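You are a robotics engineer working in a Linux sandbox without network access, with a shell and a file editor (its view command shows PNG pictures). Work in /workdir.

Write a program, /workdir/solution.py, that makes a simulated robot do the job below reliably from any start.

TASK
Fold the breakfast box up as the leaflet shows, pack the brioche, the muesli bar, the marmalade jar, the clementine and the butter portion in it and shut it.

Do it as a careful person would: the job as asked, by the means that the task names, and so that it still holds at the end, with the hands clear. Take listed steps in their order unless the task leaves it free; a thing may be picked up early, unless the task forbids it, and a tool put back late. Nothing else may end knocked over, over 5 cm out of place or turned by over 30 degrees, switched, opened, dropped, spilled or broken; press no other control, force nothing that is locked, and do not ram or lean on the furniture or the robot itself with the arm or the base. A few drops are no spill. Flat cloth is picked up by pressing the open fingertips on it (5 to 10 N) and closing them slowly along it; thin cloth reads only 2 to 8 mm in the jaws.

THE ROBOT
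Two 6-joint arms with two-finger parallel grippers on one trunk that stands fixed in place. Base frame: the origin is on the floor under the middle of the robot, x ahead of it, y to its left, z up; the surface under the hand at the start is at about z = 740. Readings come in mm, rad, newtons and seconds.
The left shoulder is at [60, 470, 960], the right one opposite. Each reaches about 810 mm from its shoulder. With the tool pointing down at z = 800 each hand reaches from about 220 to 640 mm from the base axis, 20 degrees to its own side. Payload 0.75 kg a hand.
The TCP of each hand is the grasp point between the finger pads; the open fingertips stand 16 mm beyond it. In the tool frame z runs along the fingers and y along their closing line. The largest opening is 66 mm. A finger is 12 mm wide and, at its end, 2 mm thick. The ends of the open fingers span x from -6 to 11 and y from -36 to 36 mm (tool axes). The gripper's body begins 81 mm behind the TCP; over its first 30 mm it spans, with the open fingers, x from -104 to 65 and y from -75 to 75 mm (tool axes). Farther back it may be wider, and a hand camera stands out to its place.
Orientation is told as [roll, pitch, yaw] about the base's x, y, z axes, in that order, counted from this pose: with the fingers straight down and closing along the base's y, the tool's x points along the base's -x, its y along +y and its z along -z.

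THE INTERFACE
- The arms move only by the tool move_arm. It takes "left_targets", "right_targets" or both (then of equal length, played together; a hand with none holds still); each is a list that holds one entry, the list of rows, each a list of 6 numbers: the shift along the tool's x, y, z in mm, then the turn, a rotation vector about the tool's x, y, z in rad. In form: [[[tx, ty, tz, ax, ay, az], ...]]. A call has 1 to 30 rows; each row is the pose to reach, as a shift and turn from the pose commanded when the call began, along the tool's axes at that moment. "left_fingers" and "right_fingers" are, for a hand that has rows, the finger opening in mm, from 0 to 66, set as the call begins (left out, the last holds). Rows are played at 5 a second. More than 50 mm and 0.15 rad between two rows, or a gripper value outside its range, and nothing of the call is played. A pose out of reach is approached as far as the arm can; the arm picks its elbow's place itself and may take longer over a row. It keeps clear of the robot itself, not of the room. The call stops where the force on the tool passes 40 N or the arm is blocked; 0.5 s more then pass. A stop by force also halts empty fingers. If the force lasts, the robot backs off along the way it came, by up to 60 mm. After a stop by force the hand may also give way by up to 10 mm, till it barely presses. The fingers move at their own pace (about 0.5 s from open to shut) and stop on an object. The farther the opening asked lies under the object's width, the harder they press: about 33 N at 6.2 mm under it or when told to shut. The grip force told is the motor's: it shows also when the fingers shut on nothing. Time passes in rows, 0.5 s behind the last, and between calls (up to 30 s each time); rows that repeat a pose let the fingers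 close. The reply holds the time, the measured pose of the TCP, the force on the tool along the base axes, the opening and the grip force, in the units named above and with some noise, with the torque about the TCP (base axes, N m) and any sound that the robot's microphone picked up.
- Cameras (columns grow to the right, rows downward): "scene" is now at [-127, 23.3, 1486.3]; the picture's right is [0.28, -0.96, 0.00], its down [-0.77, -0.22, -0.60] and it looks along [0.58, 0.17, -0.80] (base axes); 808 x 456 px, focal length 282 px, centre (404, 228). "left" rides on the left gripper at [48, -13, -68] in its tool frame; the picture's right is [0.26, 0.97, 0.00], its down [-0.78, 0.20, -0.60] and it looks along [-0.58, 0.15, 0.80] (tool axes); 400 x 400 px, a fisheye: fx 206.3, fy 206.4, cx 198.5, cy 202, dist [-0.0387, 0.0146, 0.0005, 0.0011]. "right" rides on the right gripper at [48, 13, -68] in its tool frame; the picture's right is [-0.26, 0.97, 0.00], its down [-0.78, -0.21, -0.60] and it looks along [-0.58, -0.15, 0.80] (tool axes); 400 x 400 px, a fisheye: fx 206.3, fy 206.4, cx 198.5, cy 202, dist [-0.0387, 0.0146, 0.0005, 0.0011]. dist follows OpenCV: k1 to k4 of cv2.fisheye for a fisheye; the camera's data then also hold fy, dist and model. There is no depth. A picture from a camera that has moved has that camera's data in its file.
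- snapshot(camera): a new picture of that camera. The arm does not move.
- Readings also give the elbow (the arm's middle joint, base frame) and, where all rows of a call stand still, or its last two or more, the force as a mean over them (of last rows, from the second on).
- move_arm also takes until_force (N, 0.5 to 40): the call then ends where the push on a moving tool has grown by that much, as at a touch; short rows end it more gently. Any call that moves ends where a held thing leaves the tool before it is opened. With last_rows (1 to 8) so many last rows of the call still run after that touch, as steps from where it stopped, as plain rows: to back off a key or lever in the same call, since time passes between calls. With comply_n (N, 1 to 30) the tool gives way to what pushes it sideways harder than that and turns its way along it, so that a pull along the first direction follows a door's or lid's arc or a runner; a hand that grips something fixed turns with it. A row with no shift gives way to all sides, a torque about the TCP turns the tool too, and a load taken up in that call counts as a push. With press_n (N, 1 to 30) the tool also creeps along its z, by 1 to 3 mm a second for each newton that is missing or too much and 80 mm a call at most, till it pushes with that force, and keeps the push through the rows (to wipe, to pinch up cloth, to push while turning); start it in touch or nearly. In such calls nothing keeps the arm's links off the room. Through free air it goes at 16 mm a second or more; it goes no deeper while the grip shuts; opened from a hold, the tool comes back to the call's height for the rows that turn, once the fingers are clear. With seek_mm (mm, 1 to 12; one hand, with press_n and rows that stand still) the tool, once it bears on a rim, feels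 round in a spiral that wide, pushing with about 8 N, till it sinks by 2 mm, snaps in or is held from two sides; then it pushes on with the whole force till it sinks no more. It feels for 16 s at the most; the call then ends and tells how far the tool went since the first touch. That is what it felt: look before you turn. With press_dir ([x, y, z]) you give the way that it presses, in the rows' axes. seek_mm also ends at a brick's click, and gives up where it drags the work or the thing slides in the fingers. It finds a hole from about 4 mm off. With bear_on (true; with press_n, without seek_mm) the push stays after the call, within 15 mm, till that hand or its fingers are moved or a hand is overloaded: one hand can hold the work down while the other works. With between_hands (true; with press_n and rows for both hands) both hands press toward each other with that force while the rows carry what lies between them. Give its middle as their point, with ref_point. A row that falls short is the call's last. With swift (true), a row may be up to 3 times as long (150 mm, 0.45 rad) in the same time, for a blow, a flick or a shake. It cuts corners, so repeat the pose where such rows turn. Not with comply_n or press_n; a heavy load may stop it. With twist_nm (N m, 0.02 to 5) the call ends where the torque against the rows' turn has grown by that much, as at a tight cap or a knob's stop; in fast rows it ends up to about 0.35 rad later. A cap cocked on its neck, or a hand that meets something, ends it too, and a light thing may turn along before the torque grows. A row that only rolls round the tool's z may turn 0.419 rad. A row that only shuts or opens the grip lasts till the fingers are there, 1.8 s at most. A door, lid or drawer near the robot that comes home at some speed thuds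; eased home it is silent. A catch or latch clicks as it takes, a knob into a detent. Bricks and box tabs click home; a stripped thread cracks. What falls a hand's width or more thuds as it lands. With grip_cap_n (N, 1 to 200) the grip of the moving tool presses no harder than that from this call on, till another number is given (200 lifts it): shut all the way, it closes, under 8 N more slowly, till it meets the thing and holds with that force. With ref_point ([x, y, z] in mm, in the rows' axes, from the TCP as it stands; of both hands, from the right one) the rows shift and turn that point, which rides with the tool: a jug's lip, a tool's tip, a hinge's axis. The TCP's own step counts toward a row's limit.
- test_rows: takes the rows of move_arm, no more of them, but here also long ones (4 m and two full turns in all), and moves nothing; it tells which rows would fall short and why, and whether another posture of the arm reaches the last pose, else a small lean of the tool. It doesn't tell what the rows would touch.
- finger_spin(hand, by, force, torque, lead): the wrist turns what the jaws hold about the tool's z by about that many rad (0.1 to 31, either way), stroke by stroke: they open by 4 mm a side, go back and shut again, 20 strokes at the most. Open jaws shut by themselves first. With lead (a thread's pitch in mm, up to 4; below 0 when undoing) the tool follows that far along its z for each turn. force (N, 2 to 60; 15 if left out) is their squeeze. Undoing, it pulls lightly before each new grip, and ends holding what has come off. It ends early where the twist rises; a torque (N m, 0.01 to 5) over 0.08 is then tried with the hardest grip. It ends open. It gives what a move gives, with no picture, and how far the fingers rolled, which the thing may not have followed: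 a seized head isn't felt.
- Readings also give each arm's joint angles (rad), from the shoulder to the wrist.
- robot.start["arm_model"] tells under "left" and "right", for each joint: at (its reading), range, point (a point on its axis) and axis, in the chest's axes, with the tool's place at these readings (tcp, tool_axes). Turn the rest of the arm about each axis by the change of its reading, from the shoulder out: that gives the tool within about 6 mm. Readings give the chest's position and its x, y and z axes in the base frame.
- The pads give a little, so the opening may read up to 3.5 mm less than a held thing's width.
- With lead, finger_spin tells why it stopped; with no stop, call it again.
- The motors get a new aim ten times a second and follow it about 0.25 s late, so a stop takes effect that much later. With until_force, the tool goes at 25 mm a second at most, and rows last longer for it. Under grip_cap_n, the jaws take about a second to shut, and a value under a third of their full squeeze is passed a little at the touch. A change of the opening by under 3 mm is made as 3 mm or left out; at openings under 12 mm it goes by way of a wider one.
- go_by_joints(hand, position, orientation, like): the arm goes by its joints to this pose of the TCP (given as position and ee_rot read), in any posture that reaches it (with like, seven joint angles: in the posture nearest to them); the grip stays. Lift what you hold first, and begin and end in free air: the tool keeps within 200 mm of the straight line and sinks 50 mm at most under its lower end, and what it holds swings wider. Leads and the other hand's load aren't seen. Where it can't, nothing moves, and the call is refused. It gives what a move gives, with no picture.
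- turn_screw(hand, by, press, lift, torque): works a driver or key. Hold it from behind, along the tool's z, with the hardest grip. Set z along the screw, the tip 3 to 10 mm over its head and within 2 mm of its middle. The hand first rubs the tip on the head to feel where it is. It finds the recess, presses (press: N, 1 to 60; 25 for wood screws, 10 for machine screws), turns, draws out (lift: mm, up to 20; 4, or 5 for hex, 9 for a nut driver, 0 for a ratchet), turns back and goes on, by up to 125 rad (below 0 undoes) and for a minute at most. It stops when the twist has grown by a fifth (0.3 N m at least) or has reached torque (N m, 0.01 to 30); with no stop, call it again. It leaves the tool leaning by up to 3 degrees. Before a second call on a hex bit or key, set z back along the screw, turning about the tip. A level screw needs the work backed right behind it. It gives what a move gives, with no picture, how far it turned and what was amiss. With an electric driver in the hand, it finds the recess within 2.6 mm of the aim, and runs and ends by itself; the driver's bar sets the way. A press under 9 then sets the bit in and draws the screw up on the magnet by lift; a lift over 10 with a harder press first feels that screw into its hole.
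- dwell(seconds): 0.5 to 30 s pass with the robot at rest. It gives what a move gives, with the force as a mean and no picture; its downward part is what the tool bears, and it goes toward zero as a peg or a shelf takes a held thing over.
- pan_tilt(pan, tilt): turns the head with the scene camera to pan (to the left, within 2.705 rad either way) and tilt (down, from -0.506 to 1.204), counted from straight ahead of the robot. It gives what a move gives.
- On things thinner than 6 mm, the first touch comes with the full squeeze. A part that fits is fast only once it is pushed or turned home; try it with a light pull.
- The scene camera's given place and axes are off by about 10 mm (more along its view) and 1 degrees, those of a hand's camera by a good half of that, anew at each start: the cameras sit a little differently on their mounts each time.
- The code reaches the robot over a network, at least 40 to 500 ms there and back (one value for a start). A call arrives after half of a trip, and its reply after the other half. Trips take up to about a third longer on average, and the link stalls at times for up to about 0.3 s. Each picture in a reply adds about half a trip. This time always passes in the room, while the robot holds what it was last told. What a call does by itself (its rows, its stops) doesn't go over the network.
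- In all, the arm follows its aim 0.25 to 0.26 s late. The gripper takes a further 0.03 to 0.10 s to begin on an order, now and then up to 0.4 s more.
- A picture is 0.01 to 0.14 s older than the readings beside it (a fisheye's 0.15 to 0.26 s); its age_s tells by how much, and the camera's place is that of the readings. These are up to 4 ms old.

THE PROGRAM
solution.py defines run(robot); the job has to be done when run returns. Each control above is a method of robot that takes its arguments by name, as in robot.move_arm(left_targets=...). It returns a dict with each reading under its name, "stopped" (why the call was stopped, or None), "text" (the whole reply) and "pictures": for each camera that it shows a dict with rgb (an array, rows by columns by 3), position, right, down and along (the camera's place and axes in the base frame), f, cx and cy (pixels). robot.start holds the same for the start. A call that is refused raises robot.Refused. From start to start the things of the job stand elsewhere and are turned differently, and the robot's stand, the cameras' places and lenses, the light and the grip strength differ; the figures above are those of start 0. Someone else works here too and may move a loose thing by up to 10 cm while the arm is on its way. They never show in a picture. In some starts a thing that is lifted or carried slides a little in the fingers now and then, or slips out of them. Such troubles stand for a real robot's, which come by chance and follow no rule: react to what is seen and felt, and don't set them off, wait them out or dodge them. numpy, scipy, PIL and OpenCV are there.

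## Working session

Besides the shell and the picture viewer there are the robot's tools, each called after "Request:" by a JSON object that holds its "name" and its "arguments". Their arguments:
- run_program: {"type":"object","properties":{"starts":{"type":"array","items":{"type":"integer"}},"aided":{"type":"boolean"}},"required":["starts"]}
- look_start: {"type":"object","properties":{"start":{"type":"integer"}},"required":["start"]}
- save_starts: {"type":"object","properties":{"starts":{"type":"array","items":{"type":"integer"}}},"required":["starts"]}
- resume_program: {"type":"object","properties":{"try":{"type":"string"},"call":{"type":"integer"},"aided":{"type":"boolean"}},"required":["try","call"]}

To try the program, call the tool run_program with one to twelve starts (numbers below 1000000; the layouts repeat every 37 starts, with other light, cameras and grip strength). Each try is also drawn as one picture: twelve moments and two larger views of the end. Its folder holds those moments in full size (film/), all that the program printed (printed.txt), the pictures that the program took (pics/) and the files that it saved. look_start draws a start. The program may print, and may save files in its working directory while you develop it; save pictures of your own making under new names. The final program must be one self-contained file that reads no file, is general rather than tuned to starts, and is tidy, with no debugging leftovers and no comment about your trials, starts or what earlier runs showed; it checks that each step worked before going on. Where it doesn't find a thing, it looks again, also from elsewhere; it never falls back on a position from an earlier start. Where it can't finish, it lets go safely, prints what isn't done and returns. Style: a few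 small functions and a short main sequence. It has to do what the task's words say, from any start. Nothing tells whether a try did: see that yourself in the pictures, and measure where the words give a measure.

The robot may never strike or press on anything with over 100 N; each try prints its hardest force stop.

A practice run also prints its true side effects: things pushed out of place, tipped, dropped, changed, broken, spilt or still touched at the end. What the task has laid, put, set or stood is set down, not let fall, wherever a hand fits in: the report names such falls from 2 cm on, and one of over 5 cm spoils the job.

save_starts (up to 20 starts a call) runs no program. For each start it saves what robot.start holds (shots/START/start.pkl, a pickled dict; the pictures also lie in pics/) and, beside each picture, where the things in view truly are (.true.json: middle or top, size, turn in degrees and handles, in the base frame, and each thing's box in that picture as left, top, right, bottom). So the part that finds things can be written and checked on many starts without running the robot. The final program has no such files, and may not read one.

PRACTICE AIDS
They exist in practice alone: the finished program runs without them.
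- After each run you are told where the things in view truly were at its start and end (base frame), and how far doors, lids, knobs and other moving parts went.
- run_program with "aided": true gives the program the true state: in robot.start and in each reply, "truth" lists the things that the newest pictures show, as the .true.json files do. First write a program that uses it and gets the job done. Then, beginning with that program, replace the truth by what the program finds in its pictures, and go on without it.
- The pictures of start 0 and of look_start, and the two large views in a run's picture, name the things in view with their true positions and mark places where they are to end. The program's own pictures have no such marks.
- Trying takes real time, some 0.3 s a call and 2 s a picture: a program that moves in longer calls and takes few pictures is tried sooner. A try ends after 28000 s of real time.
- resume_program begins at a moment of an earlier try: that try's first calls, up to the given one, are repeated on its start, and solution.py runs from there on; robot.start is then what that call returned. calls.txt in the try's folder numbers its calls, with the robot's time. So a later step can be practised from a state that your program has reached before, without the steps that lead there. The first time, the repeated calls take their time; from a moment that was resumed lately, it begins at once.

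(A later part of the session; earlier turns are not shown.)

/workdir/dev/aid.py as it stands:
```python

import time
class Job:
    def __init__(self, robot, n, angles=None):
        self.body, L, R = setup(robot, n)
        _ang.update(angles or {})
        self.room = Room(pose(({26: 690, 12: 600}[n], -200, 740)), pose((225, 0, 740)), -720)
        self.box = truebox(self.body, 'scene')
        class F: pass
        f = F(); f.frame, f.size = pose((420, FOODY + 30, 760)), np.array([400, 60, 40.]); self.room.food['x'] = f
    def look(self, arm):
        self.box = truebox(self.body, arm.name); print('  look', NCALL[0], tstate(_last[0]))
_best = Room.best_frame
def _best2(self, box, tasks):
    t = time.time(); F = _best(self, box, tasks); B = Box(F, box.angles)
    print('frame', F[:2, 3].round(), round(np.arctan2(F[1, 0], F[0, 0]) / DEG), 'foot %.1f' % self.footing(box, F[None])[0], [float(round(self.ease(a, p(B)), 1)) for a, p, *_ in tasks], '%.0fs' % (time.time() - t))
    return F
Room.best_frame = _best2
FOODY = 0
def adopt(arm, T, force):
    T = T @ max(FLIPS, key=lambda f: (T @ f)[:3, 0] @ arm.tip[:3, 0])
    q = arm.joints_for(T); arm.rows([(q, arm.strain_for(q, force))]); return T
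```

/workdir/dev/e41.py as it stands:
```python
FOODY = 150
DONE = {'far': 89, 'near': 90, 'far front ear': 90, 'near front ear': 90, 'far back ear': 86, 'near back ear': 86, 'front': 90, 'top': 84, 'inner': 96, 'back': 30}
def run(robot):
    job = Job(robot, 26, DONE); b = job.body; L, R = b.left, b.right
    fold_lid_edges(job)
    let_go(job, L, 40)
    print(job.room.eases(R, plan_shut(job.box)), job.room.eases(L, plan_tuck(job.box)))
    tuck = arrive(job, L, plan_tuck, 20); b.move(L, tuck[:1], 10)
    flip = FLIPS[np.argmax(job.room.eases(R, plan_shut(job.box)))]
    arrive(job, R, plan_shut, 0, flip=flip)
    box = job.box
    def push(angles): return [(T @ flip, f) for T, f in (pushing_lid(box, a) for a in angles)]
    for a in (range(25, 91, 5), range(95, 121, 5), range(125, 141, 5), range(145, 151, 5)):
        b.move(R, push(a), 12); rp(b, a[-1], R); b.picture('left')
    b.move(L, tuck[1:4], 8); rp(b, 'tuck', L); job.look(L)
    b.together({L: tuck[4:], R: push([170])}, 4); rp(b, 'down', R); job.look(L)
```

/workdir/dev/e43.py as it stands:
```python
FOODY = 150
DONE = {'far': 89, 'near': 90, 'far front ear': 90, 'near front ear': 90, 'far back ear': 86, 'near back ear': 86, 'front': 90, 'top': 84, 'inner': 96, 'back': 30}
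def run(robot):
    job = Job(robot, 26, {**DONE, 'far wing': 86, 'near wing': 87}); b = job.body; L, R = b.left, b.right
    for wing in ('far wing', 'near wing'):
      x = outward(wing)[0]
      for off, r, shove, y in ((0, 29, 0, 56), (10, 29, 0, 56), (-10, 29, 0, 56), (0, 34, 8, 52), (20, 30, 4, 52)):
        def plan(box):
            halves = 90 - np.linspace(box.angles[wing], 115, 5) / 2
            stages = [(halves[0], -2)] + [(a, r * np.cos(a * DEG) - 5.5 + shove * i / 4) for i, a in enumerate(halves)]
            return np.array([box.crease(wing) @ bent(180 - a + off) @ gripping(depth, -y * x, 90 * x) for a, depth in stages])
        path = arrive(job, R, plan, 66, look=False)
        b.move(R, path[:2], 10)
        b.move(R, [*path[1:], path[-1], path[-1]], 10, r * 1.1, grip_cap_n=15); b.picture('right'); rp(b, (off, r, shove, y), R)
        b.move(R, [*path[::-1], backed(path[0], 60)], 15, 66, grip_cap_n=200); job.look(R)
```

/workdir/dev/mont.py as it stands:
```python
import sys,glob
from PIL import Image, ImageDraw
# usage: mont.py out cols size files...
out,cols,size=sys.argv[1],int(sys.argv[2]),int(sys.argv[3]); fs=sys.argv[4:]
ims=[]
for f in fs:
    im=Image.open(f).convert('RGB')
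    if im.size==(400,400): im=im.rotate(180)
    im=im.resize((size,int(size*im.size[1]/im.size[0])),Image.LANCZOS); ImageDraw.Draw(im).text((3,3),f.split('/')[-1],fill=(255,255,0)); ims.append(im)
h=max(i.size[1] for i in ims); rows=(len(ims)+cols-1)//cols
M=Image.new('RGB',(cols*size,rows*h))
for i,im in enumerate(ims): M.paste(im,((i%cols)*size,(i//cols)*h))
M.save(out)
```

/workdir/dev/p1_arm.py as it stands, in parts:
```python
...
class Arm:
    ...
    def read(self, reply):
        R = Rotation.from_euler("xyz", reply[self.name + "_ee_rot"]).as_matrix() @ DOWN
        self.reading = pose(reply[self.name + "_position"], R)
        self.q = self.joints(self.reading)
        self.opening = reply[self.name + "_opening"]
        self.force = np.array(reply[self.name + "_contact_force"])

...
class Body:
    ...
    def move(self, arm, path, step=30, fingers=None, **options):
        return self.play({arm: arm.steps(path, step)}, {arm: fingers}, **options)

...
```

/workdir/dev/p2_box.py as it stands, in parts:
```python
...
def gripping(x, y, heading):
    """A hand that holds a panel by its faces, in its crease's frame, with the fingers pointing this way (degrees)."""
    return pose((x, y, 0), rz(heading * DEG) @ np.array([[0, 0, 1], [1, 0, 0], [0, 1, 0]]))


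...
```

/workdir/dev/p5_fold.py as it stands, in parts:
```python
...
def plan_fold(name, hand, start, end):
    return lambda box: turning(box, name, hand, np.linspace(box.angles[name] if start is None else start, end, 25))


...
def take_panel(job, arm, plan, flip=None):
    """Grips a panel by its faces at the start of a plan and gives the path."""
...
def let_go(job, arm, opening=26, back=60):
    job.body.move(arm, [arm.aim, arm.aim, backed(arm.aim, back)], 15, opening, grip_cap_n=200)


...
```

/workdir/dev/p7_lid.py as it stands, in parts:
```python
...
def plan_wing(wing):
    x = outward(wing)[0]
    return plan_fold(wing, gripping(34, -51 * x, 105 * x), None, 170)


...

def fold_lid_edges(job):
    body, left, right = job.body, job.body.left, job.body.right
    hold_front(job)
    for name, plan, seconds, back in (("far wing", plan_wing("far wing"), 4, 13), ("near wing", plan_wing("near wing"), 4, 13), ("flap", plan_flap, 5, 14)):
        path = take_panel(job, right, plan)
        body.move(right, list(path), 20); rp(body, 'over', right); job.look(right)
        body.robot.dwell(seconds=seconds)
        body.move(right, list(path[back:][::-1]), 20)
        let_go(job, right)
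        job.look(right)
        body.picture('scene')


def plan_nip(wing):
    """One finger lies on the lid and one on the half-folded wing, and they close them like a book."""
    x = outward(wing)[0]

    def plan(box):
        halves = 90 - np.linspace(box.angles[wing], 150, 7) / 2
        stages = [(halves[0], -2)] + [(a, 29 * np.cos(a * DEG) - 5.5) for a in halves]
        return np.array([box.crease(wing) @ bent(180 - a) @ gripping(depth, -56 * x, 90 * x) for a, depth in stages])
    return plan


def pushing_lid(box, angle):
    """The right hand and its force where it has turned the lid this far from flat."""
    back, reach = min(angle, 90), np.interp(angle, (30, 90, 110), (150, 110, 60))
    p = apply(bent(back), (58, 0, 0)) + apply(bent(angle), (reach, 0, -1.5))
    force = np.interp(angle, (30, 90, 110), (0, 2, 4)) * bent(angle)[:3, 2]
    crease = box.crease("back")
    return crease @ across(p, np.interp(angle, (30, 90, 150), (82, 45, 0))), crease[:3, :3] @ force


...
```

View /workdir/view/m.png

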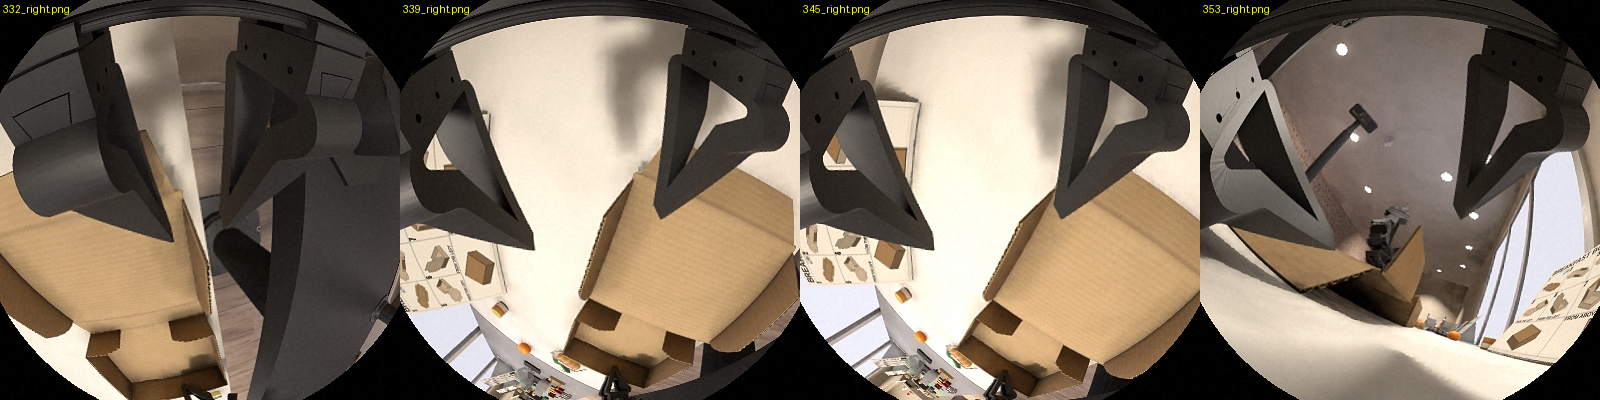

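```bash
cd /workdir && sed -i 's/stages = \[(halves\[0\], -2)\]/stages = [(halves[0], -65)]/; s/plan, 66, look=False)/plan, 66, 10, look=False)/; s/\[\*path\[::-1\], backed(path\[0\], 60)\]/list(path[::-1])/' dev/e43.py && ./mk dev/e43.py
```

```text
(no output)
```

Request:
{"name": "resume_program", "arguments": {"try": "082_start26", "call": 278, "aided": true}}

```text
start 26: the program ran to its end; ended at 966 s after 66 calls; force stops 0; side effects: bb box front is still touched; bb box inner is still touched; picture: runs/084_start26/film.png
truly, at the start (base frame, mm): breakfast box middle [423.0, -117.0, 741.0], turned 168.0 degrees; brioche middle [413.0, 219.0, 757.0], turned -7.0 degrees; breakfast box inside top [422.0, -119.0, 743.0], turned 168.0 degrees; muesli bar middle [411.0, 337.0, 749.0], turned 127.0 degrees; marmalade jar middle [664.0, 177.0, 760.0], turned 74.0 degrees; clementine middle [554.0, 393.0, 759.0], turned 70.0 degrees; butter portion middle [271.0, 197.0, 748.0], turned 11.0 degrees; breakfast box right side middle [295.0, -90.0, 741.0], turned to 0.0 degrees (shut 90.0, open 0.0); breakfast box right front ear middle [320.0, 30.0, 741.0], turned to -0.0 degrees (shut 90.0, open 0.0); breakfast box right back ear middle [270.0, -210.0, 741.0], turned to 0.0 degrees (shut 90.0, open 0.0); breakfast box front wall middle [449.0, 6.0, 741.0], turned to -0.0 degrees (shut 90.0, open 0.0); breakfast box wall top middle [455.0, 38.0, 741.0], turned to -0.0 degrees (shut 90.0, open 0.0); breakfast box back wall middle [397.0, -240.0, 741.0], turned to -0.0 degrees (shut 90.0, open 0.0); breakfast box inner wall middle [462.0, 69.0, 741.0], turned to -0.0 degrees (shut 90.0, open 0.0); breakfast box right lid wing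 middle [254.0, -337.0, 741.0], turned to 0.0 degrees (shut 90.0, open 0.0); breakfast box left side middle [551.0, -144.0, 741.0], turned to 0.0 degrees (shut 90.0, open 0.0)
truly, at the end (base frame, mm): breakfast box middle [370.0, -55.0, 741.0], turned -168.0 degrees; brioche middle [413.0, 219.0, 757.0], turned -7.0 degrees; breakfast box inside top [371.0, -56.0, 743.0], turned -168.0 degrees; muesli bar middle [411.0, 337.0, 749.0], turned 127.0 degrees; marmalade jar middle [664.0, 177.0, 760.0], turned 74.0 degrees; clementine middle [554.0, 393.0, 759.0], turned 70.0 degrees; butter portion middle [271.0, 197.0, 748.0], turned 11.0 degrees; breakfast box inner wall middle [352.0, 34.0, 772.0], turned to 97.1 degrees (shut 90.0, open 0.0); breakfast box front wall middle [351.0, 40.0, 771.0], turned to 89.6 degrees (shut 90.0, open 0.0); breakfast box wall top middle [352.0, 37.0, 800.0], turned to 83.3 degrees (shut 90.0, open 0.0); breakfast box right lid wing middle [317.0, -287.0, 839.0], turned to 87.3 degrees (shut 90.0, open 0.0); breakfast box right side middle [270.0, -75.0, 771.0], turned to 89.0 degrees (shut 90.0, open 0.0); breakfast box left side middle [469.0, -35.0, 771.0], turned to 90.4 degrees (shut 90.0, open 0.0); breakfast box lid flap middle [435.0, -374.0, 877.0], turned to 1.8 degrees (shut 90.0, open 0.0); breakfast box lid middle [415.0, -276.0, 818.0], turned to -1.0 degrees (shut 90.0, open 0.0); breakfast box right back ear middle [318.0, -163.0, 771.0], turned to 86.2 degrees (shut 90.0, open 0.0)
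truly, parts that move: breakfast box right side turns from 90 (shut) to 0 (open) degrees: 0 at the start, 0 to 89.1 on the way, 89 at the end; breakfast box right front ear turns from 90 (shut) to 0 (open) degrees: -0 at the start, -0 to 89.7 on the way, 89.7 at the end; breakfast box right back ear turns from 90 (shut) to 0 (open) degrees: 0 at the start, 0 to 86.3 on the way, 86.2 at the end; breakfast box front wall turns from 90 (shut) to 0 (open) degrees: -0 at the start, -0 to 90.1 on the way, 89.6 at the end; breakfast box wall top turns from 90 (shut) to 0 (open) degrees: -0 at the start, -0 to 83.3 on the way, 83.3 at the end; breakfast box back wall turns from 90 (shut) to 0 (open) degrees: -0 at the start, -0 to 33.5 on the way, 33.5 at the end; breakfast box inner wall turns from 90 (shut) to 0 (open) degrees: -0 at the start, -0 to 97.1 on the way, 97.1 at the end; breakfast box right lid wing turns from 90 (shut) to 0 (open) degrees: 0 at the start, 0 to 104.7 on the way, 87.3 at the end
farW=86 
(20, 30, 4, 52) e[ 6 -5  2] F[ 9 -3 -3] o34 box[343, -63, 741] -4 t0 farW=88 flap=-5 
  look 31 box[343, -63, 741] -4 t0 farW=86 flap=-2 
  !! right hand out of reach, approached as far as the arm can: row 13 (row 13: the arm would meet the robot's body; short by 23.0 mm and 0.087 rad)
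  !! right hand out of reach, approached as far as the arm can: row 1 (row 1: the arm would meet the robot's body; short by 16.0 mm and 0.052 rad)
(0, 29, 0, 56) e[-3  1  0] F[-4  1  3] o32 box[347, -63, 741] -1 t0 nearW=88 
  !! right hand out of reach, approached as far as the arm can: row 6 (row 6: the arm would meet the robot's body; short by 14.0 mm and 0.017 rad)
  look 38 box[347, -63, 741] -1 t0 
  !! right hand out of reach, approached as far as the arm can: row 6 (row 6: the arm would meet the robot's body; short by 14.0 mm and 0.052 rad)
  !! right hand out of reach, approached as far as the arm can: row 1 (row 1: the arm would meet the robot's body; short by 16.0 mm and 0.052 rad)
(10, 29, 0, 56) e[-4  1 -3] F[-4  1  3] o32 box[355, -61, 741] 3 t0 flap=2 
  !! right hand out of reach, approached as far as the arm can: row 7 (row 7: the arm would meet the robot's body; short by 5.0 mm and 0.0 rad)
  look 45 box[355, -61, 741] 3 t0 
  !! right hand out of reach, approached as far as the arm can: row 5 (row 5: the arm would meet the robot's body; short by 9.0 mm and 0.035 rad)
  !! right hand out of reach, approached as far as the arm can: row 1 (row 1: the arm would meet the robot's body; short by 11.0 mm and 0.017 rad)
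(-10, 29, 0, 56) e[-6  0 -3] F[-5 -2  4] o32 box[356, -60, 741] 4 t0 nearW=90 
  !! right hand out of reach, approached as far as the arm can: row 11 (row 11: the arm would meet the robot's body; short by 9.0 mm and 0.0 rad)
  look 52 box[356, -60, 741] 4 t0 nearW=87 
  !! right hand out of reach, approached as far as the arm can: row 4 (row 4: the arm would meet the robot's body; short by 4.0 mm and 0.017 rad)
  !! right hand out of reach, approached as far as the arm can: row 1 (row 1: the arm would meet the robot's body; short by 10.0 mm and 0.017 rad)
(0, 34, 8, 52) e[-6  1 -3] F[-4 -1  1] o38 box[363, -58, 741] 8 t0 nearW=90 
  !! right hand out of reach, approached as far as the arm can: row 11 (row 11: the arm would meet the robot's body; short by 7.0 mm and 0.0 rad)
  look 59 box[363, -58, 741] 8 t0 nearW=87 
(20, 30, 4, 52) e[-4 -1  0] F[-7  1  3] o34 box[370, -55, 741] 12 t0 nearW=105 
  look 66 box[370, -55, 741] 12 t0 nearW=87
```

```bash
cd /workdir && head -10 runs/084_start26/printed.txt | cut -c1-150;  python dev/mont.py view/m.png 4 400 $(ls runs/084_start26/pics/*right.png | sed -n '2p;4p;10p;20p')
```

```text
(0, 29, 0, 56) e[ 3 -2  2] F[ 8 -1 -4] o31 box[361, -60, 741] 5 t0 top=83 inner=97 front=90 nearFE=90 farW=93 farFE=90 flap=2 near=89 
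  look 7 box[361, -60, 741] 5 t0 farW=86 far=90 nearBE=86 
(10, 29, 0, 56) e[ 4 -2  2] F[ 8 -1 -4] o33 box[358, -60, 741] 4 t0 farW=108 
  look 13 box[358, -60, 741] 4 t0 farW=86 
(-10, 29, 0, 56) e[ 2 -1  2] F[ 7 -1 -4] o33 box[356, -61, 741] 3 t0 farW=89 
  look 19 box[356, -61, 741] 3 t0 farW=86 
(0, 34, 8, 52) e[ 2 -1  2] F[ 9 -2 -4] o39 box[351, -62, 741] 0 t0 farW=100 
  look 25 box[351, -62, 741] 0 t0 farW=86 
(20, 30, 4, 52) e[ 6 -5  2] F[ 9 -3 -3] o34 box[343, -63, 741] -4 t0 farW=88 flap=-5 
  look 31 box[343, -63, 741] -4 t0 farW=86 flap=-2 
```

View /workdir/view/m.png

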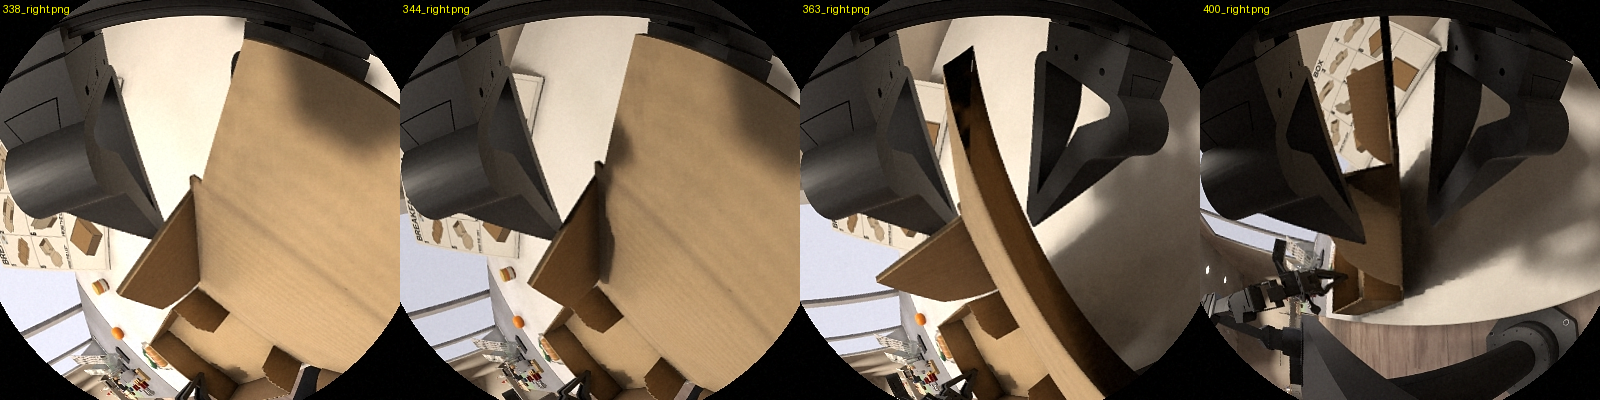

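```bash
cd /workdir; python - <<'EOF'
s = open('/workdir/dev/p7_lid.py').read()
s = s.replace("gripping(34, -51 * x, 105 * x), None, 170)", "gripping(37, -54 * x, 118 * x), None, 172)").replace(", 4, 13)", ", 8, 13)")
a, b = s.index("def plan_nip"), s.index("def pushing_lid")
open('/workdir/dev/p7_lid.py','w').write(s[:a] + s[b:])
s = open('/workdir/dev/e41.py').read()
s = s.replace("    fold_lid_edges(job)\n", '''    fold_lid_edges(job)
    path = take_panel(job, R, plan_fold("far", gripping(38, -10, 180), None, 83)); b.move(R, list(path[4::4])); let_go(job, R); job.look(R)
''')
open('/workdir/dev/e41.py','w').write(s)
EOF
./mk dev/e41.py
```

```text
(no output)
```

Request:
{"name": "resume_program", "arguments": {"try": "079_start26", "call": 246, "aided": true}}

```text
start 26: the program crashed; ended at 756 s after 23 calls; force stops 0; side effects: bb box front is still touched; bb box inner is still touched; picture: runs/085_start26/film.png
truly, at the start (base frame, mm): breakfast box middle [423.0, -117.0, 741.0], turned 168.0 degrees; brioche middle [413.0, 219.0, 757.0], turned -7.0 degrees; breakfast box inside top [422.0, -119.0, 743.0], turned 168.0 degrees; muesli bar middle [411.0, 337.0, 749.0], turned 127.0 degrees; marmalade jar middle [664.0, 177.0, 760.0], turned 74.0 degrees; clementine middle [554.0, 393.0, 759.0], turned 70.0 degrees; butter portion middle [271.0, 197.0, 748.0], turned 11.0 degrees; breakfast box right side middle [295.0, -90.0, 741.0], turned to 0.0 degrees (shut 90.0, open 0.0); breakfast box right front ear middle [320.0, 30.0, 741.0], turned to -0.0 degrees (shut 90.0, open 0.0); breakfast box right back ear middle [270.0, -210.0, 741.0], turned to 0.0 degrees (shut 90.0, open 0.0); breakfast box front wall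 middle [449.0, 6.0, 741.0], turned to -0.0 degrees (shut 90.0, open 0.0); breakfast box wall top middle [455.0, 38.0, 741.0], turned to -0.0 degrees (shut 90.0, open 0.0); breakfast box back wall middle [397.0, -240.0, 741.0], turned to -0.0 degrees (shut 90.0, open 0.0); breakfast box inner wall middle [462.0, 69.0, 741.0], turned to -0.0 degrees (shut 90.0, open 0.0); breakfast box right lid wing middle [254.0, -337.0, 741.0], turned to 0.0 degrees (shut 90.0, open 0.0); breakfast box left side middle [551.0, -144.0, 741.0], turned to 0.0 degrees (shut 90.0, open 0.0)
truly, at the end (base frame, mm): breakfast box middle [365.0, -57.0, 741.0], turned -173.0 degrees; brioche middle [413.0, 219.0, 757.0], turned -7.0 degrees; breakfast box inside top [365.0, -59.0, 743.0], turned -173.0 degrees; muesli bar middle [411.0, 337.0, 749.0], turned 127.0 degrees; marmalade jar middle [664.0, 177.0, 760.0], turned 74.0 degrees; clementine middle [554.0, 393.0, 759.0], turned 70.0 degrees; butter portion middle [271.0, 197.0, 748.0], turned 11.0 degrees; breakfast box wall top middle [353.0, 36.0, 800.0], turned to 83.1 degrees (shut 90.0, open 0.0); breakfast box inner wall middle [353.0, 32.0, 772.0], turned to 97.3 degrees (shut 90.0, open 0.0); breakfast box front wall middle [353.0, 39.0, 771.0], turned to 89.7 degrees (shut 90.0, open 0.0); breakfast box right front ear middle [281.0, 27.0, 771.0], turned to 89.6 degrees (shut 90.0, open 0.0); breakfast box right side middle [263.0, -70.0, 771.0], turned to 89.1 degrees (shut 90.0, open 0.0); breakfast box left lid wing middle [512.0, -268.0, 821.0], turned to 0.4 degrees (shut 90.0, open 0.0); breakfast box lid flap middle [405.0, -377.0, 882.0], turned to 0.2 degrees (shut 90.0, open 0.0); breakfast box left side middle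 [465.0, -44.0, 771.0], turned to 90.6 degrees (shut 90.0, open 0.0); breakfast box lid middle [393.0, -280.0, 819.0], turned to 3.3 degrees (shut 90.0, open 0.0)
truly, parts that move: breakfast box right side turns from 90 (shut) to 0 (open) degrees: 0 at the start, 0 to 89.1 on the way, 89.1 at the end; breakfast box right front ear turns from 90 (shut) to 0 (open) degrees: -0 at the start, -0 to 89.6 on the way, 89.6 at the end; breakfast box right back ear turns from 90 (shut) to 0 (open) degrees: 0 at the start, 0 to 86.3 on the way, 86.3 at the end; breakfast box front wall turns from 90 (shut) to 0 (open) degrees: -0 at the start, -0 to 89.8 on the way, 89.7 at the end; breakfast box wall top turns from 90 (shut) to 0 (open) degrees: -0 at the start, -0 to 83.1 on the way, 83.1 at the end; breakfast box back wall turns from 90 (shut) to 0 (open) degrees: -0 at the start, -0 to 29.3 on the way, 29.3 at the end; breakfast box inner wall turns from 90 (shut) to 0 (open) degrees: -0 at the start, -0 to 97.3 on the way, 97.3 at the end; breakfast box right lid wing turns from 90 (shut) to 0 (open) degrees: 0 at the start, 0 to 0.1 on the way, 0.1 at the end
  look 4 box[365, -58, 741] 7 t0 top=83 nearFE=90 inner=96 front=90 near=89 far=91 nearBE=86 farBE=86 
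  !! right hand out of reach, approached as far as the arm can: row 25 (row 25: joint 6 at its end (1 is at the shoulder); short by 10.0 mm and 0.035 rad)
  look 10 box[365, -57, 741] 7 t0 
  !! right hand out of reach, approached as far as the arm can: row 12 (row 12: joint 2 at its end (1 is at the shoulder); short by 9.0 mm and 0.035 rad)
  !! right hand out of reach, approached as far as the arm can: row 3 (row 3: joint 2 at its end (1 is at the shoulder); short by 5.0 mm and 0.0 rad)
  !! right hand out of reach, approached as far as the arm can: row 18 (row 18: joint 6 at its end (1 is at the shoulder); short by 9.0 mm and 0.035 rad)
  look 15 box[365, -57, 741] 7 t0 
  !! right hand out of reach, approached as far as the arm can: row 13 (row 13: joint 2 at its end (1 is at the shoulder); short by 8.0 mm and 0.035 rad)
  !! right hand out of reach, approached as far as the arm can: row 3 (row 3: joint 2 at its end (1 is at the shoulder); short by 5.0 mm and 0.017 rad)
  look 20 box[365, -57, 741] 7 t0 lid=3 
  !! right hand out of reach, approached as far as the arm can: row 1 (row 1: joint 2 at its end (1 is at the shoulder); short by 7.0 mm and 0.017 rad)
  !! right hand out of reach, approached as far as the arm can: row 3 (row 3: joint 2 at its end (1 is at the shoulder); short by 4.0 mm and 0.0 rad)
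Traceback (most recent call last):
  File "solution.py", line 861, in run
    fold_lid_edges(job)
    ~~~~~~~~~~~~~~^^^^^
  File "solution.py", line 747, in fold_lid_edges
    path = take_panel(job, right, plan)
  File "solution.py", line 487, in take_panel
    raise Trouble("the fingers find no card")
<run_path>.Trouble: the fingers find no card
```

```bash
cd /workdir; cat mk; wc -l dev/p*.py dev/dbg.py dev/aid.py; cat dev/p1_arm.py
```

```text
#!/bin/sh
cd /workdir; cat dev/p1_arm.py dev/p2_box.py dev/p3_room.py dev/p5_fold.py dev/p6_front.py dev/p7_lid.py dev/dbg.py dev/aid.py "$@" > solution.py
  290 dev/p1_arm.py
   69 dev/p2_box.py
   60 dev/p3_room.py
  189 dev/p5_fold.py
   84 dev/p6_front.py
   80 dev/p7_lid.py
   20 dev/plan0.py
   62 dev/dbg.py
   22 dev/aid.py
  876 total
import re

import cv2
import numpy as np
from scipy.optimize import least_squares
from scipy.spatial.transform import Rotation

# ---------------------------------------------------------------- geometry (mm, rad)

UP = np.array([0.0, 0.0, 1.0])
DEG = np.pi / 180


class Trouble(Exception):
    """A step that cannot be completed."""


def unit(v):
    v = np.asarray(v, float)
    return v / (np.linalg.norm(v, axis=-1, keepdims=True) + 1e-12)


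def rx(a):
    c, s = np.cos(a), np.sin(a)
    return np.array([[1, 0, 0], [0, c, -s], [0, s, c]])


def ry(a):
    c, s = np.cos(a), np.sin(a)
    return np.array([[c, 0, s], [0, 1, 0], [-s, 0, c]])


def rz(a):
    c, s = np.cos(a), np.sin(a)
    return np.array([[c, -s, 0], [s, c, 0], [0, 0, 1]])


def pose(p=(0, 0, 0), R=np.eye(3)):
    T = np.eye(4)
    T[:3, :3], T[:3, 3] = R, p
    return T


def inv(T):
    return pose(-T[:3, :3].T @ T[:3, 3], T[:3, :3].T)


def apply(T, points):
    return np.asarray(points, float) @ T[:3, :3].T + T[:3, 3]


def turn(point, axis, angle):
    """The rigid motion that turns about a line."""
    R = cv2.Rodrigues(unit(axis) * angle)[0]
    return pose(point - R @ point, R)


def nudge(d):
    """A small rigid motion: a shift, and a turn given as mm at 200 mm."""
    return pose(d[:3], cv2.Rodrigues(np.asarray(d[3:6], float) / 200)[0])


def rotvec(R):
    return Rotation.from_matrix(R).as_rotvec()


def blend(A, B, t):
    R = A[:3, :3] @ cv2.Rodrigues(rotvec(A[:3, :3].T @ B[:3, :3]) * t)[0]
    return pose(A[:3, 3] + (B[:3, 3] - A[:3, 3]) * t, R)


def separation(A, B):
    """The distance and the angle between two poses."""
    return np.linalg.norm([B[:3, 3] - A[:3, 3], rotvec(A[:3, :3].T @ B[:3, :3])], axis=1)


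def raised(T, dz):
    return pose((0, 0, dz)) @ T


# ---------------------------------------------------------------- arms

DOWN = np.diag([-1.0, 1.0, -1.0])
TIP = pose((4, 0, 16))                  # all hand poses are of the point between the fingertips
FLIPS = np.eye(4), np.diag([-1.0, -1.0, 1.0, 1.0])      # a hand works the same either way round
UPPER_ARM, FOREARM, WRIST, CRANK = 305.9, 300.0, 199.8, 0.196
Q_LOW = np.array([-3.05, -1.81, 0.30, -3.05, 0.12, -3.05])
Q_HIGH = np.array([3.05, 1.2217, 3.10, 3.05, 2.199, 3.05])
STIFFNESS = np.array([64.0, 265.0, 227.0, 70.0, 30.0, 10.0])     # of the joints, N m/rad


def drawn_up(q):
    return np.array([q[0], 0.04, 1.44, 0.0, 1.66, q[5]])


def backed(T, distance):
    return T @ pose((0, 0, -distance))


class Arm:
    """One arm: its kinematics, its calibration and what it was last told."""

    def __init__(self, name, start):
        self.name, self.side = name, 1 if name == "right" else -1
        self.shoulder = np.array([60.0, -470.0 * self.side, 960.0])
        self.offsets = np.zeros(6)
        self.read(start)
        self.resync()

    def read(self, reply):
        R = Rotation.from_euler("xyz", reply[self.name + "_ee_rot"]).as_matrix() @ DOWN
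        self.reading = pose(reply[self.name + "_position"], R)
        self.q = self.joints(self.reading)
        self.opening = reply[self.name + "_opening"]
        self.force = np.array(reply[self.name + "_contact_force"])

    def resync(self):
        """Takes the measured pose as the commanded one, as the robot does after a stop."""
        self.told, self.goal, self.checks = self.reading, self.q, 0
        self.heading, self.strain = np.zeros(6), np.zeros(6)

    def observe(self):
        """Corrects the record of the commanded pose by where the arm came to rest in free air."""
        self.checks += 1
        self.told = blend(self.told, self.forward(self.q + self.lead(self.goal)), max(0.15, 1 / (self.checks + 0.2)))

    def forward(self, q):
        waist = rz(self.side * q[0])
        fore = waist @ ry(q[1] + q[2])
        R = fore @ rz(self.side * q[3]) @ ry(q[4]) @ rz(self.side * q[5])
        elbow = self.shoulder + (waist @ ry(q[1] + CRANK))[:, 2] * UPPER_ARM
        return pose(elbow + fore[:, 2] * FOREARM + R[:, 2] * WRIST, R)

    def joints(self, T):
        """The joint angles for a pose of the TCP, or for a stack of poses."""
        w = T[..., :3, 3] - T[..., :3, 2] * WRIST - self.shoulder
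        waist = np.arctan2(w[..., 1], w[..., 0])
        bend = np.arccos(np.clip(((w * w).sum(-1) - UPPER_ARM ** 2 - FOREARM ** 2) / (2 * UPPER_ARM * FOREARM), -1, 1))
        lift = np.arctan2(np.hypot(w[..., 0], w[..., 1]), w[..., 2])
        lift -= np.arctan2(FOREARM * np.sin(bend), UPPER_ARM + FOREARM * np.cos(bend))
        level = (T[..., 0, :3] + 1j * T[..., 1, :3]) * np.exp(-1j * waist)[..., None]
        steep = (T[..., 2, :3] + 1j * level.real) * np.exp(-1j * (lift + bend))[..., None]
        return np.stack([self.side * waist, lift - CRANK, bend + CRANK,
                         self.side * np.arctan2(level.imag[..., 2], steep.imag[..., 2]),
                         np.arccos(np.clip(steep.real[..., 2], -1, 1)),
                         self.side * np.arctan2(steep.real[..., 1], -steep.real[..., 0])], -1)

    def tip_at(self, q):
        return self.forward(q + self.offsets) @ TIP

    def joints_for(self, tip):
        return self.joints(tip @ inv(TIP)) - self.offsets

    def slack(self, tip):
        """How far the nearest joint is from its end in this pose."""
        q = self.joints_for(tip)
        return np.minimum(q - Q_LOW, Q_HIGH - q).min(-1)

    @property
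    def tip(self):
        return self.tip_at(self.q)

    @property
    def aim(self):
        return self.tip_at(self.goal)

    def lead(self, q):
        """How far the joints trail their aim through friction and weight, on their present heading."""
        elbow = UPPER_ARM * np.sin(q[1] + CRANK)
        hand = np.linalg.norm((apply(self.forward(q), (0, 0, -WRIST / 2)) - self.shoulder)[:2])
        load = (elbow + hand) / 1000 - 0.7
        friction = np.array([1.8, 14 + 14.4 * load, 6.6, 3.4, 3.2, 3.0])
        sag = np.array([0, -7.2 - 21.8 * load, 9.5 - 0.047 * (hand - elbow), 0, 0, 0])
        return (friction * self.heading + sag) / 1000

    def strain_for(self, q, force):
        """How far the soft joints must be aimed beyond q for the fingertips to exert this force."""
        here = self.tip_at(q)[:3, 3]
        return np.array([(self.tip_at(q + d)[:3, 3] - here) @ force for d in np.eye(6) / 1000]) / STIFFNESS

    def legs(self, path, step):
        """For each leg of a path of poses or (pose, force) pairs: the rows that it needs, its poses, its strains."""
        last, strain = self.aim, self.strain
        for point in path:
            T, force = point if isinstance(point, tuple) else (point, np.zeros(3))
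            more = self.strain_for(self.joints_for(T), force) - strain
            span = max(*separation(last, T) / (step, min(0.1, step / 80)), np.abs(more).max() / 0.04)
            yield max(1, int(np.ceil(span))), last, T, strain, more
            last, strain = T, strain + more

    def leg_steps(self, n, start, end, strain, more):
        return [(self.joints_for(blend(start, end, t)), strain + more * t) for t in np.arange(1, n + 1) / n]

    def steps(self, path, step):
        return [s for leg in self.legs(path, step) for s in self.leg_steps(*leg)]

    def swing(self, postures):
        """Steps that turn all joints evenly from the present aim through these joint angles."""
        out = []
        for start, end in zip([self.goal, *postures], postures):
            poses = [self.forward(q) for q in np.linspace(start, end, 21)]
            pace = np.max([separation(A, B) / (34, 0.115) for A, B in zip(poses, poses[1:])])
            out += [(q, np.zeros(6)) for q in np.linspace(start, end, 2 + int(20 * pace))[1:]]
        return out

    def rejoining(self, steps):
        """These steps, after a stop has put the arm off them."""
        return [tuple(s) for s in np.linspace((self.goal, self.strain), steps[0], 4)[1:-1]] + steps

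    def rows(self, steps):
        """Rows of move_arm for these steps, each leading by the joints' friction."""
        base, rows = inv(self.told), []
        for q, strain in steps:
            self.heading = np.clip(self.heading + 500 * (q + strain - self.goal - self.strain), -1, 1)
            self.goal, self.strain, wanted = q, strain, self.forward(q + strain + self.lead(q))
            self.told = blend(self.told, wanted, 1 / max(1, *separation(self.told, wanted) / (48, 0.144)))
            D = base @ self.told
            rows.append([float(x) for x in (*D[:3, 3], *rotvec(D[:3, :3]))])
        return rows


class Body:
    """The robot: both arms and the cameras."""

    def __init__(self, robot):
        self.robot, self.reply = robot, robot.start
        self.left, self.right = Arm("left", robot.start), Arm("right", robot.start)

    def take(self, reply):
        self.reply = reply
        self.left.read(reply)
        self.right.read(reply)

    def play(self, steps, fingers={}, free=False, **options):
        """Plays lists of steps, one for each moving arm. Tells whether they ran to their end."""
        count = max(len(s) for s in steps.values())
        steps = {arm: s + s[-1:] * (count - len(s)) for arm, s in steps.items()}
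        while any(steps.values()):
            call = dict(options)
            for arm in steps:
                call[arm.name + "_targets"] = [arm.rows(steps[arm][:30])]
                if fingers.get(arm) is not None:
                    call[arm.name + "_fingers"] = float(fingers[arm])
            self.take(self.robot.move_arm(**call))
            if not self.reply["stopped"] and "out of reach" not in self.reply["text"]:
                steps = {arm: s[30:] for arm, s in steps.items()}
                continue
            for arm in steps:
                arm.resync()
            slip = re.search(r"row (\d+).*left the tool", self.reply["text"])
            if not slip:
                return False
            steps = {arm: arm.rejoining(s[int(slip[1]) - 1:]) for arm, s in steps.items()}
        if free:
            for arm in steps:
                arm.observe()
        return True

    def move(self, arm, path, step=30, fingers=None, **options):
        return self.play({arm: arm.steps(path, step)}, {arm: fingers}, **options)

    def together(self, paths, step=30, fingers={}, **options):
        """Moves both arms in step through paths of equal length."""
        steps = {arm: [] for arm in paths}
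        for legs in zip(*(arm.legs(path, step) for arm, path in paths.items())):
            for arm, leg in zip(paths, legs):
                steps[arm] += arm.leg_steps(max(other[0] for other in legs), *leg[1:])
        return self.play(steps, fingers, **options)

    def travel(self, arm, T, fingers=None):
        """Takes a hand to a pose by way of a drawn-up posture that clears everything on the table."""
        q = arm.joints_for(T)
        return self.play({arm: arm.swing([drawn_up(arm.goal), drawn_up(q), q])}, {arm: fingers}, True, grip_cap_n=200)

    def retire(self, arm):
        """Draws an arm up and turns it out of the way."""
        aside = drawn_up(np.r_[0.15, arm.goal[1:]])
        return self.play({arm: arm.swing([drawn_up(arm.goal), aside])}, free=True)

    def grip(self, arm, opening, force=200, rows=3):
        return self.play({arm: [(arm.goal, arm.strain)] * rows}, {arm: opening}, grip_cap_n=force)

    def picture(self, camera):
        return self.robot.snapshot(camera=camera)["pictures"][camera]


def reaching(arm, p, tilt):
    """A hand at p that points away from its shoulder by this many degrees and closes level."""
    d = np.asarray(p) - arm.shoulder
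    return pose(p, rz(np.arctan2(d[1], d[0])) @ ry(-tilt * DEG) @ DOWN)
```

```bash
cd /workdir; cat dev/p2_box.py dev/p3_room.py
```

```text
# ---------------------------------------------------------------- the box
# Its frame lies on the table under the middle of the floor: y points to the front wall, x to the far side.

TABLE, CARD = 740.0, 3.0


def mirrored(half):
    return half + [(-x, y) for x, y in half[::-1]]


PANELS = {      # name: parent, a point of the crease, the way that the panel runs from it, outline
    "floor": (None, (0, 0), (1, 0), mirrored([(101.5, -96.6), (101.5, 96.6)])),
    "front": ("floor", (0, 96.6), (0, 1), mirrored([(101.5, 96.6), (101.5, 154.6)])),
    "top": ("front", (0, 154.6), (0, 1), mirrored([(98.7, 154.6), (98.7, 161.5)])),
    "inner": ("top", (0, 161.5), (0, 1), mirrored([(98.7, 161.5), (95.9, 217.7), (73.7, 217.7), (73.7, 220.7),
                                                   (40.5, 220.7), (40.5, 217.7)])),
    "back": ("floor", (0, -96.6), (0, -1), mirrored([(101.5, -154.6), (101.5, -96.6)])),
    "lid": ("back", (0, -154.6), (0, -1), mirrored([(97, -337.6), (97, -154.6)])),
    "flap": ("lid", (0, -337.6), (0, -1), mirrored([(80.5, -387.8), (92.5, -337.6)])),
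}
for _side, _x in (("far", 1), ("near", -1)):
    PANELS[_side] = ("floor", (101.5 * _x, 0), (_x, 0),
                     [(x * _x, y) for x, y in ((101.5, -93.2), (159.6, -93.2), (159.6, 93.2), (101.5, 93.2))])
    PANELS[_side + " wing"] = ("lid", (97 * _x, -246), (_x, 0), [(x * _x, y) for x, y in (
        (97, -331.6), (147, -311.7), (147, -216.2), (135, -192.3), (118, -169.7), (97, -159.3))])
    for _end, _y in ((" front ear", 1), (" back ear", -1)):
        PANELS[_side + _end] = (_side, (101.5 * _x, 93.2 * _y), (0, _y), [(x * _x, y * _y) for x, y in (
            (104, 93.2), (157.7, 93.2), (157.7, 133.2), (147.6, 153.3), (104, 153.3))])


class Box:
    """Where the box lies and how far each of its creases is bent, in degrees."""

    def __init__(self, frame, angles=None):
        self.frame, self.angles = frame, dict(angles or dict.fromkeys(PANELS, 0.0))

    def placed(self, name):
        """The motion that takes a panel from the drawing of the blank to its place."""
        parent, point, way, _ = PANELS[name]
        if parent is None:
            return self.frame
        return self.placed(parent) @ turn(np.array([*point, CARD / 2]), (way[1], -way[0], 0), self.angles[name] * DEG)

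    def folded(self, angles):
        return Box(self.frame, {**self.angles, **angles})

    def outline(self, name, z=CARD / 2):
        return apply(self.placed(name), [(x, y, z) for x, y in PANELS[name][3]])

    def crease(self, name):
        """The frame of a panel's crease: y along it, x the way of the unbent panel, z out of its inner face."""
        parent, point, way, _ = PANELS[name]
        return self.placed(parent) @ pose((*point, CARD / 2), rz(np.arctan2(way[1], way[0])))


def gripping(x, y, heading):
    """A hand that holds a panel by its faces, in its crease's frame, with the fingers pointing this way (degrees)."""
    return pose((x, y, 0), rz(heading * DEG) @ np.array([[0, 0, 1], [1, 0, 0], [0, 1, 0]]))


def bent(angle):
    return pose(R=ry(-angle * DEG))


def across(p, lean=0.0, tilt=0.0, flip=1):
    """A hand in a crease's frame that closes across the crease, leaning away from it and tilted along it."""
    return pose(p, ry(lean * DEG) @ rx(tilt * DEG) @ rz(-flip * 90 * DEG) @ DOWN)


# ---------------------------------------------------------------- room to work in

HAND = np.array([(x, y, z, 1) for xs, w, zs in (((-32, 24), 75, (-86, -112)), ((-108,), 22, (-101, -151)),
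                                                ((61,), 28, (-72, -110)), ((-45, 45), 45, (-260,)))
                 for x in xs for y in (-w, w) for z in zs], float).T
LEAFLET_WIDTH, LEAFLET_HEIGHT, LEAFLET_SLOPE = 420.0, 265.0, 0.364


class Room:
    """What stands round the box: the leaflet, the table's near edge, the wall on the right and the food."""

    def __init__(self, leaflet, edge, wall):
        self.leaflet, self.edge, self.wall, self.food = leaflet, edge, wall, {}

    def gap(self, points):
        x, y, z = np.moveaxis(apply(inv(self.leaflet), points), -1, 0)
        leaflet = np.maximum(np.maximum(LEAFLET_SLOPE * z - x, np.abs(y) - LEAFLET_WIDTH / 2), z - LEAFLET_HEIGHT)
        return np.minimum(leaflet, points[..., 1] - self.wall)

    def eases(self, arm, path):
        """For each way round of the hand: 1 or more if the path is comfortable, under 0 if it can't be done."""
        out, path = [], np.concatenate([backed(path[..., :1, :, :], 60), path], -3)
        for flip in FLIPS:
            points = np.swapaxes((path @ flip)[..., :3, :] @ HAND, -1, -2)
            platform = np.maximum(points[..., 0] - 180, points[..., 2] - 836)
            gap = np.minimum(np.minimum(self.gap(points) - 5, platform), 20 * (points[..., 2] - TABLE - CARD))
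            out.append(np.minimum(arm.slack(path @ flip) / 0.16, gap.min(-1) / 15).min(-1))
        return np.array(out)

    def ease(self, arm, path):
        return self.eases(arm, path).max(0)

    def easiest(self, box, arm, *plans):
        return max(plans, key=lambda plan: min(self.ease(arm, plan(box)), 1))

    def footing(self, box, frames):
        """Like ease, for the box lying at each of these frames."""
        model = Box(np.eye(4), box.angles)
        rim = np.concatenate([np.linspace(P, np.roll(P, 1, 0), 3, endpoint=False).reshape(-1, 3)
                              for P in map(model.outline, PANELS)])
        points = rim @ np.swapaxes(frames[:, :3, :3], 1, 2) + frames[:, None, :3, 3]
        score = np.minimum((self.gap(points).min(1) - 8) / 15, apply(inv(self.edge), points[:, :12])[..., 0].min(1) / 30)
        for food in self.food.values():
            gap = (np.abs(apply(inv(food.frame), points)) - food.size / 2).max(-1).min(1)
            score = np.minimum(score, 0.6 + gap / 100)
        return score

    def best_frame(self, box, tasks):
        """Where the box should lie for these tasks: each is an arm and the plans that it can choose from."""
        frames = np.array([box.frame] + [pose((x, y, TABLE), rz(a * DEG)) for x in range(320, 521, 15)
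                                         for y in range(-340, 61, 20) for a in range(-42, 29, 7)])
        score = np.minimum(self.footing(box, frames), 1)
        for arm, *plans in tasks:
            alive = score > min(score.max() - 0.5, 0)
            eases = [self.ease(arm, frames[alive, None] @ plan(Box(np.eye(4), box.angles))) for plan in plans]
            score[alive] = np.minimum(score[alive], np.max(eases, 0))
        way = np.linalg.norm((frames - box.frame)[:, :2] * (200, 0, 0, 1), axis=(1, 2))
        return frames[np.argmax(score - way / 1500 - 0.2 * (way > 0))]
```

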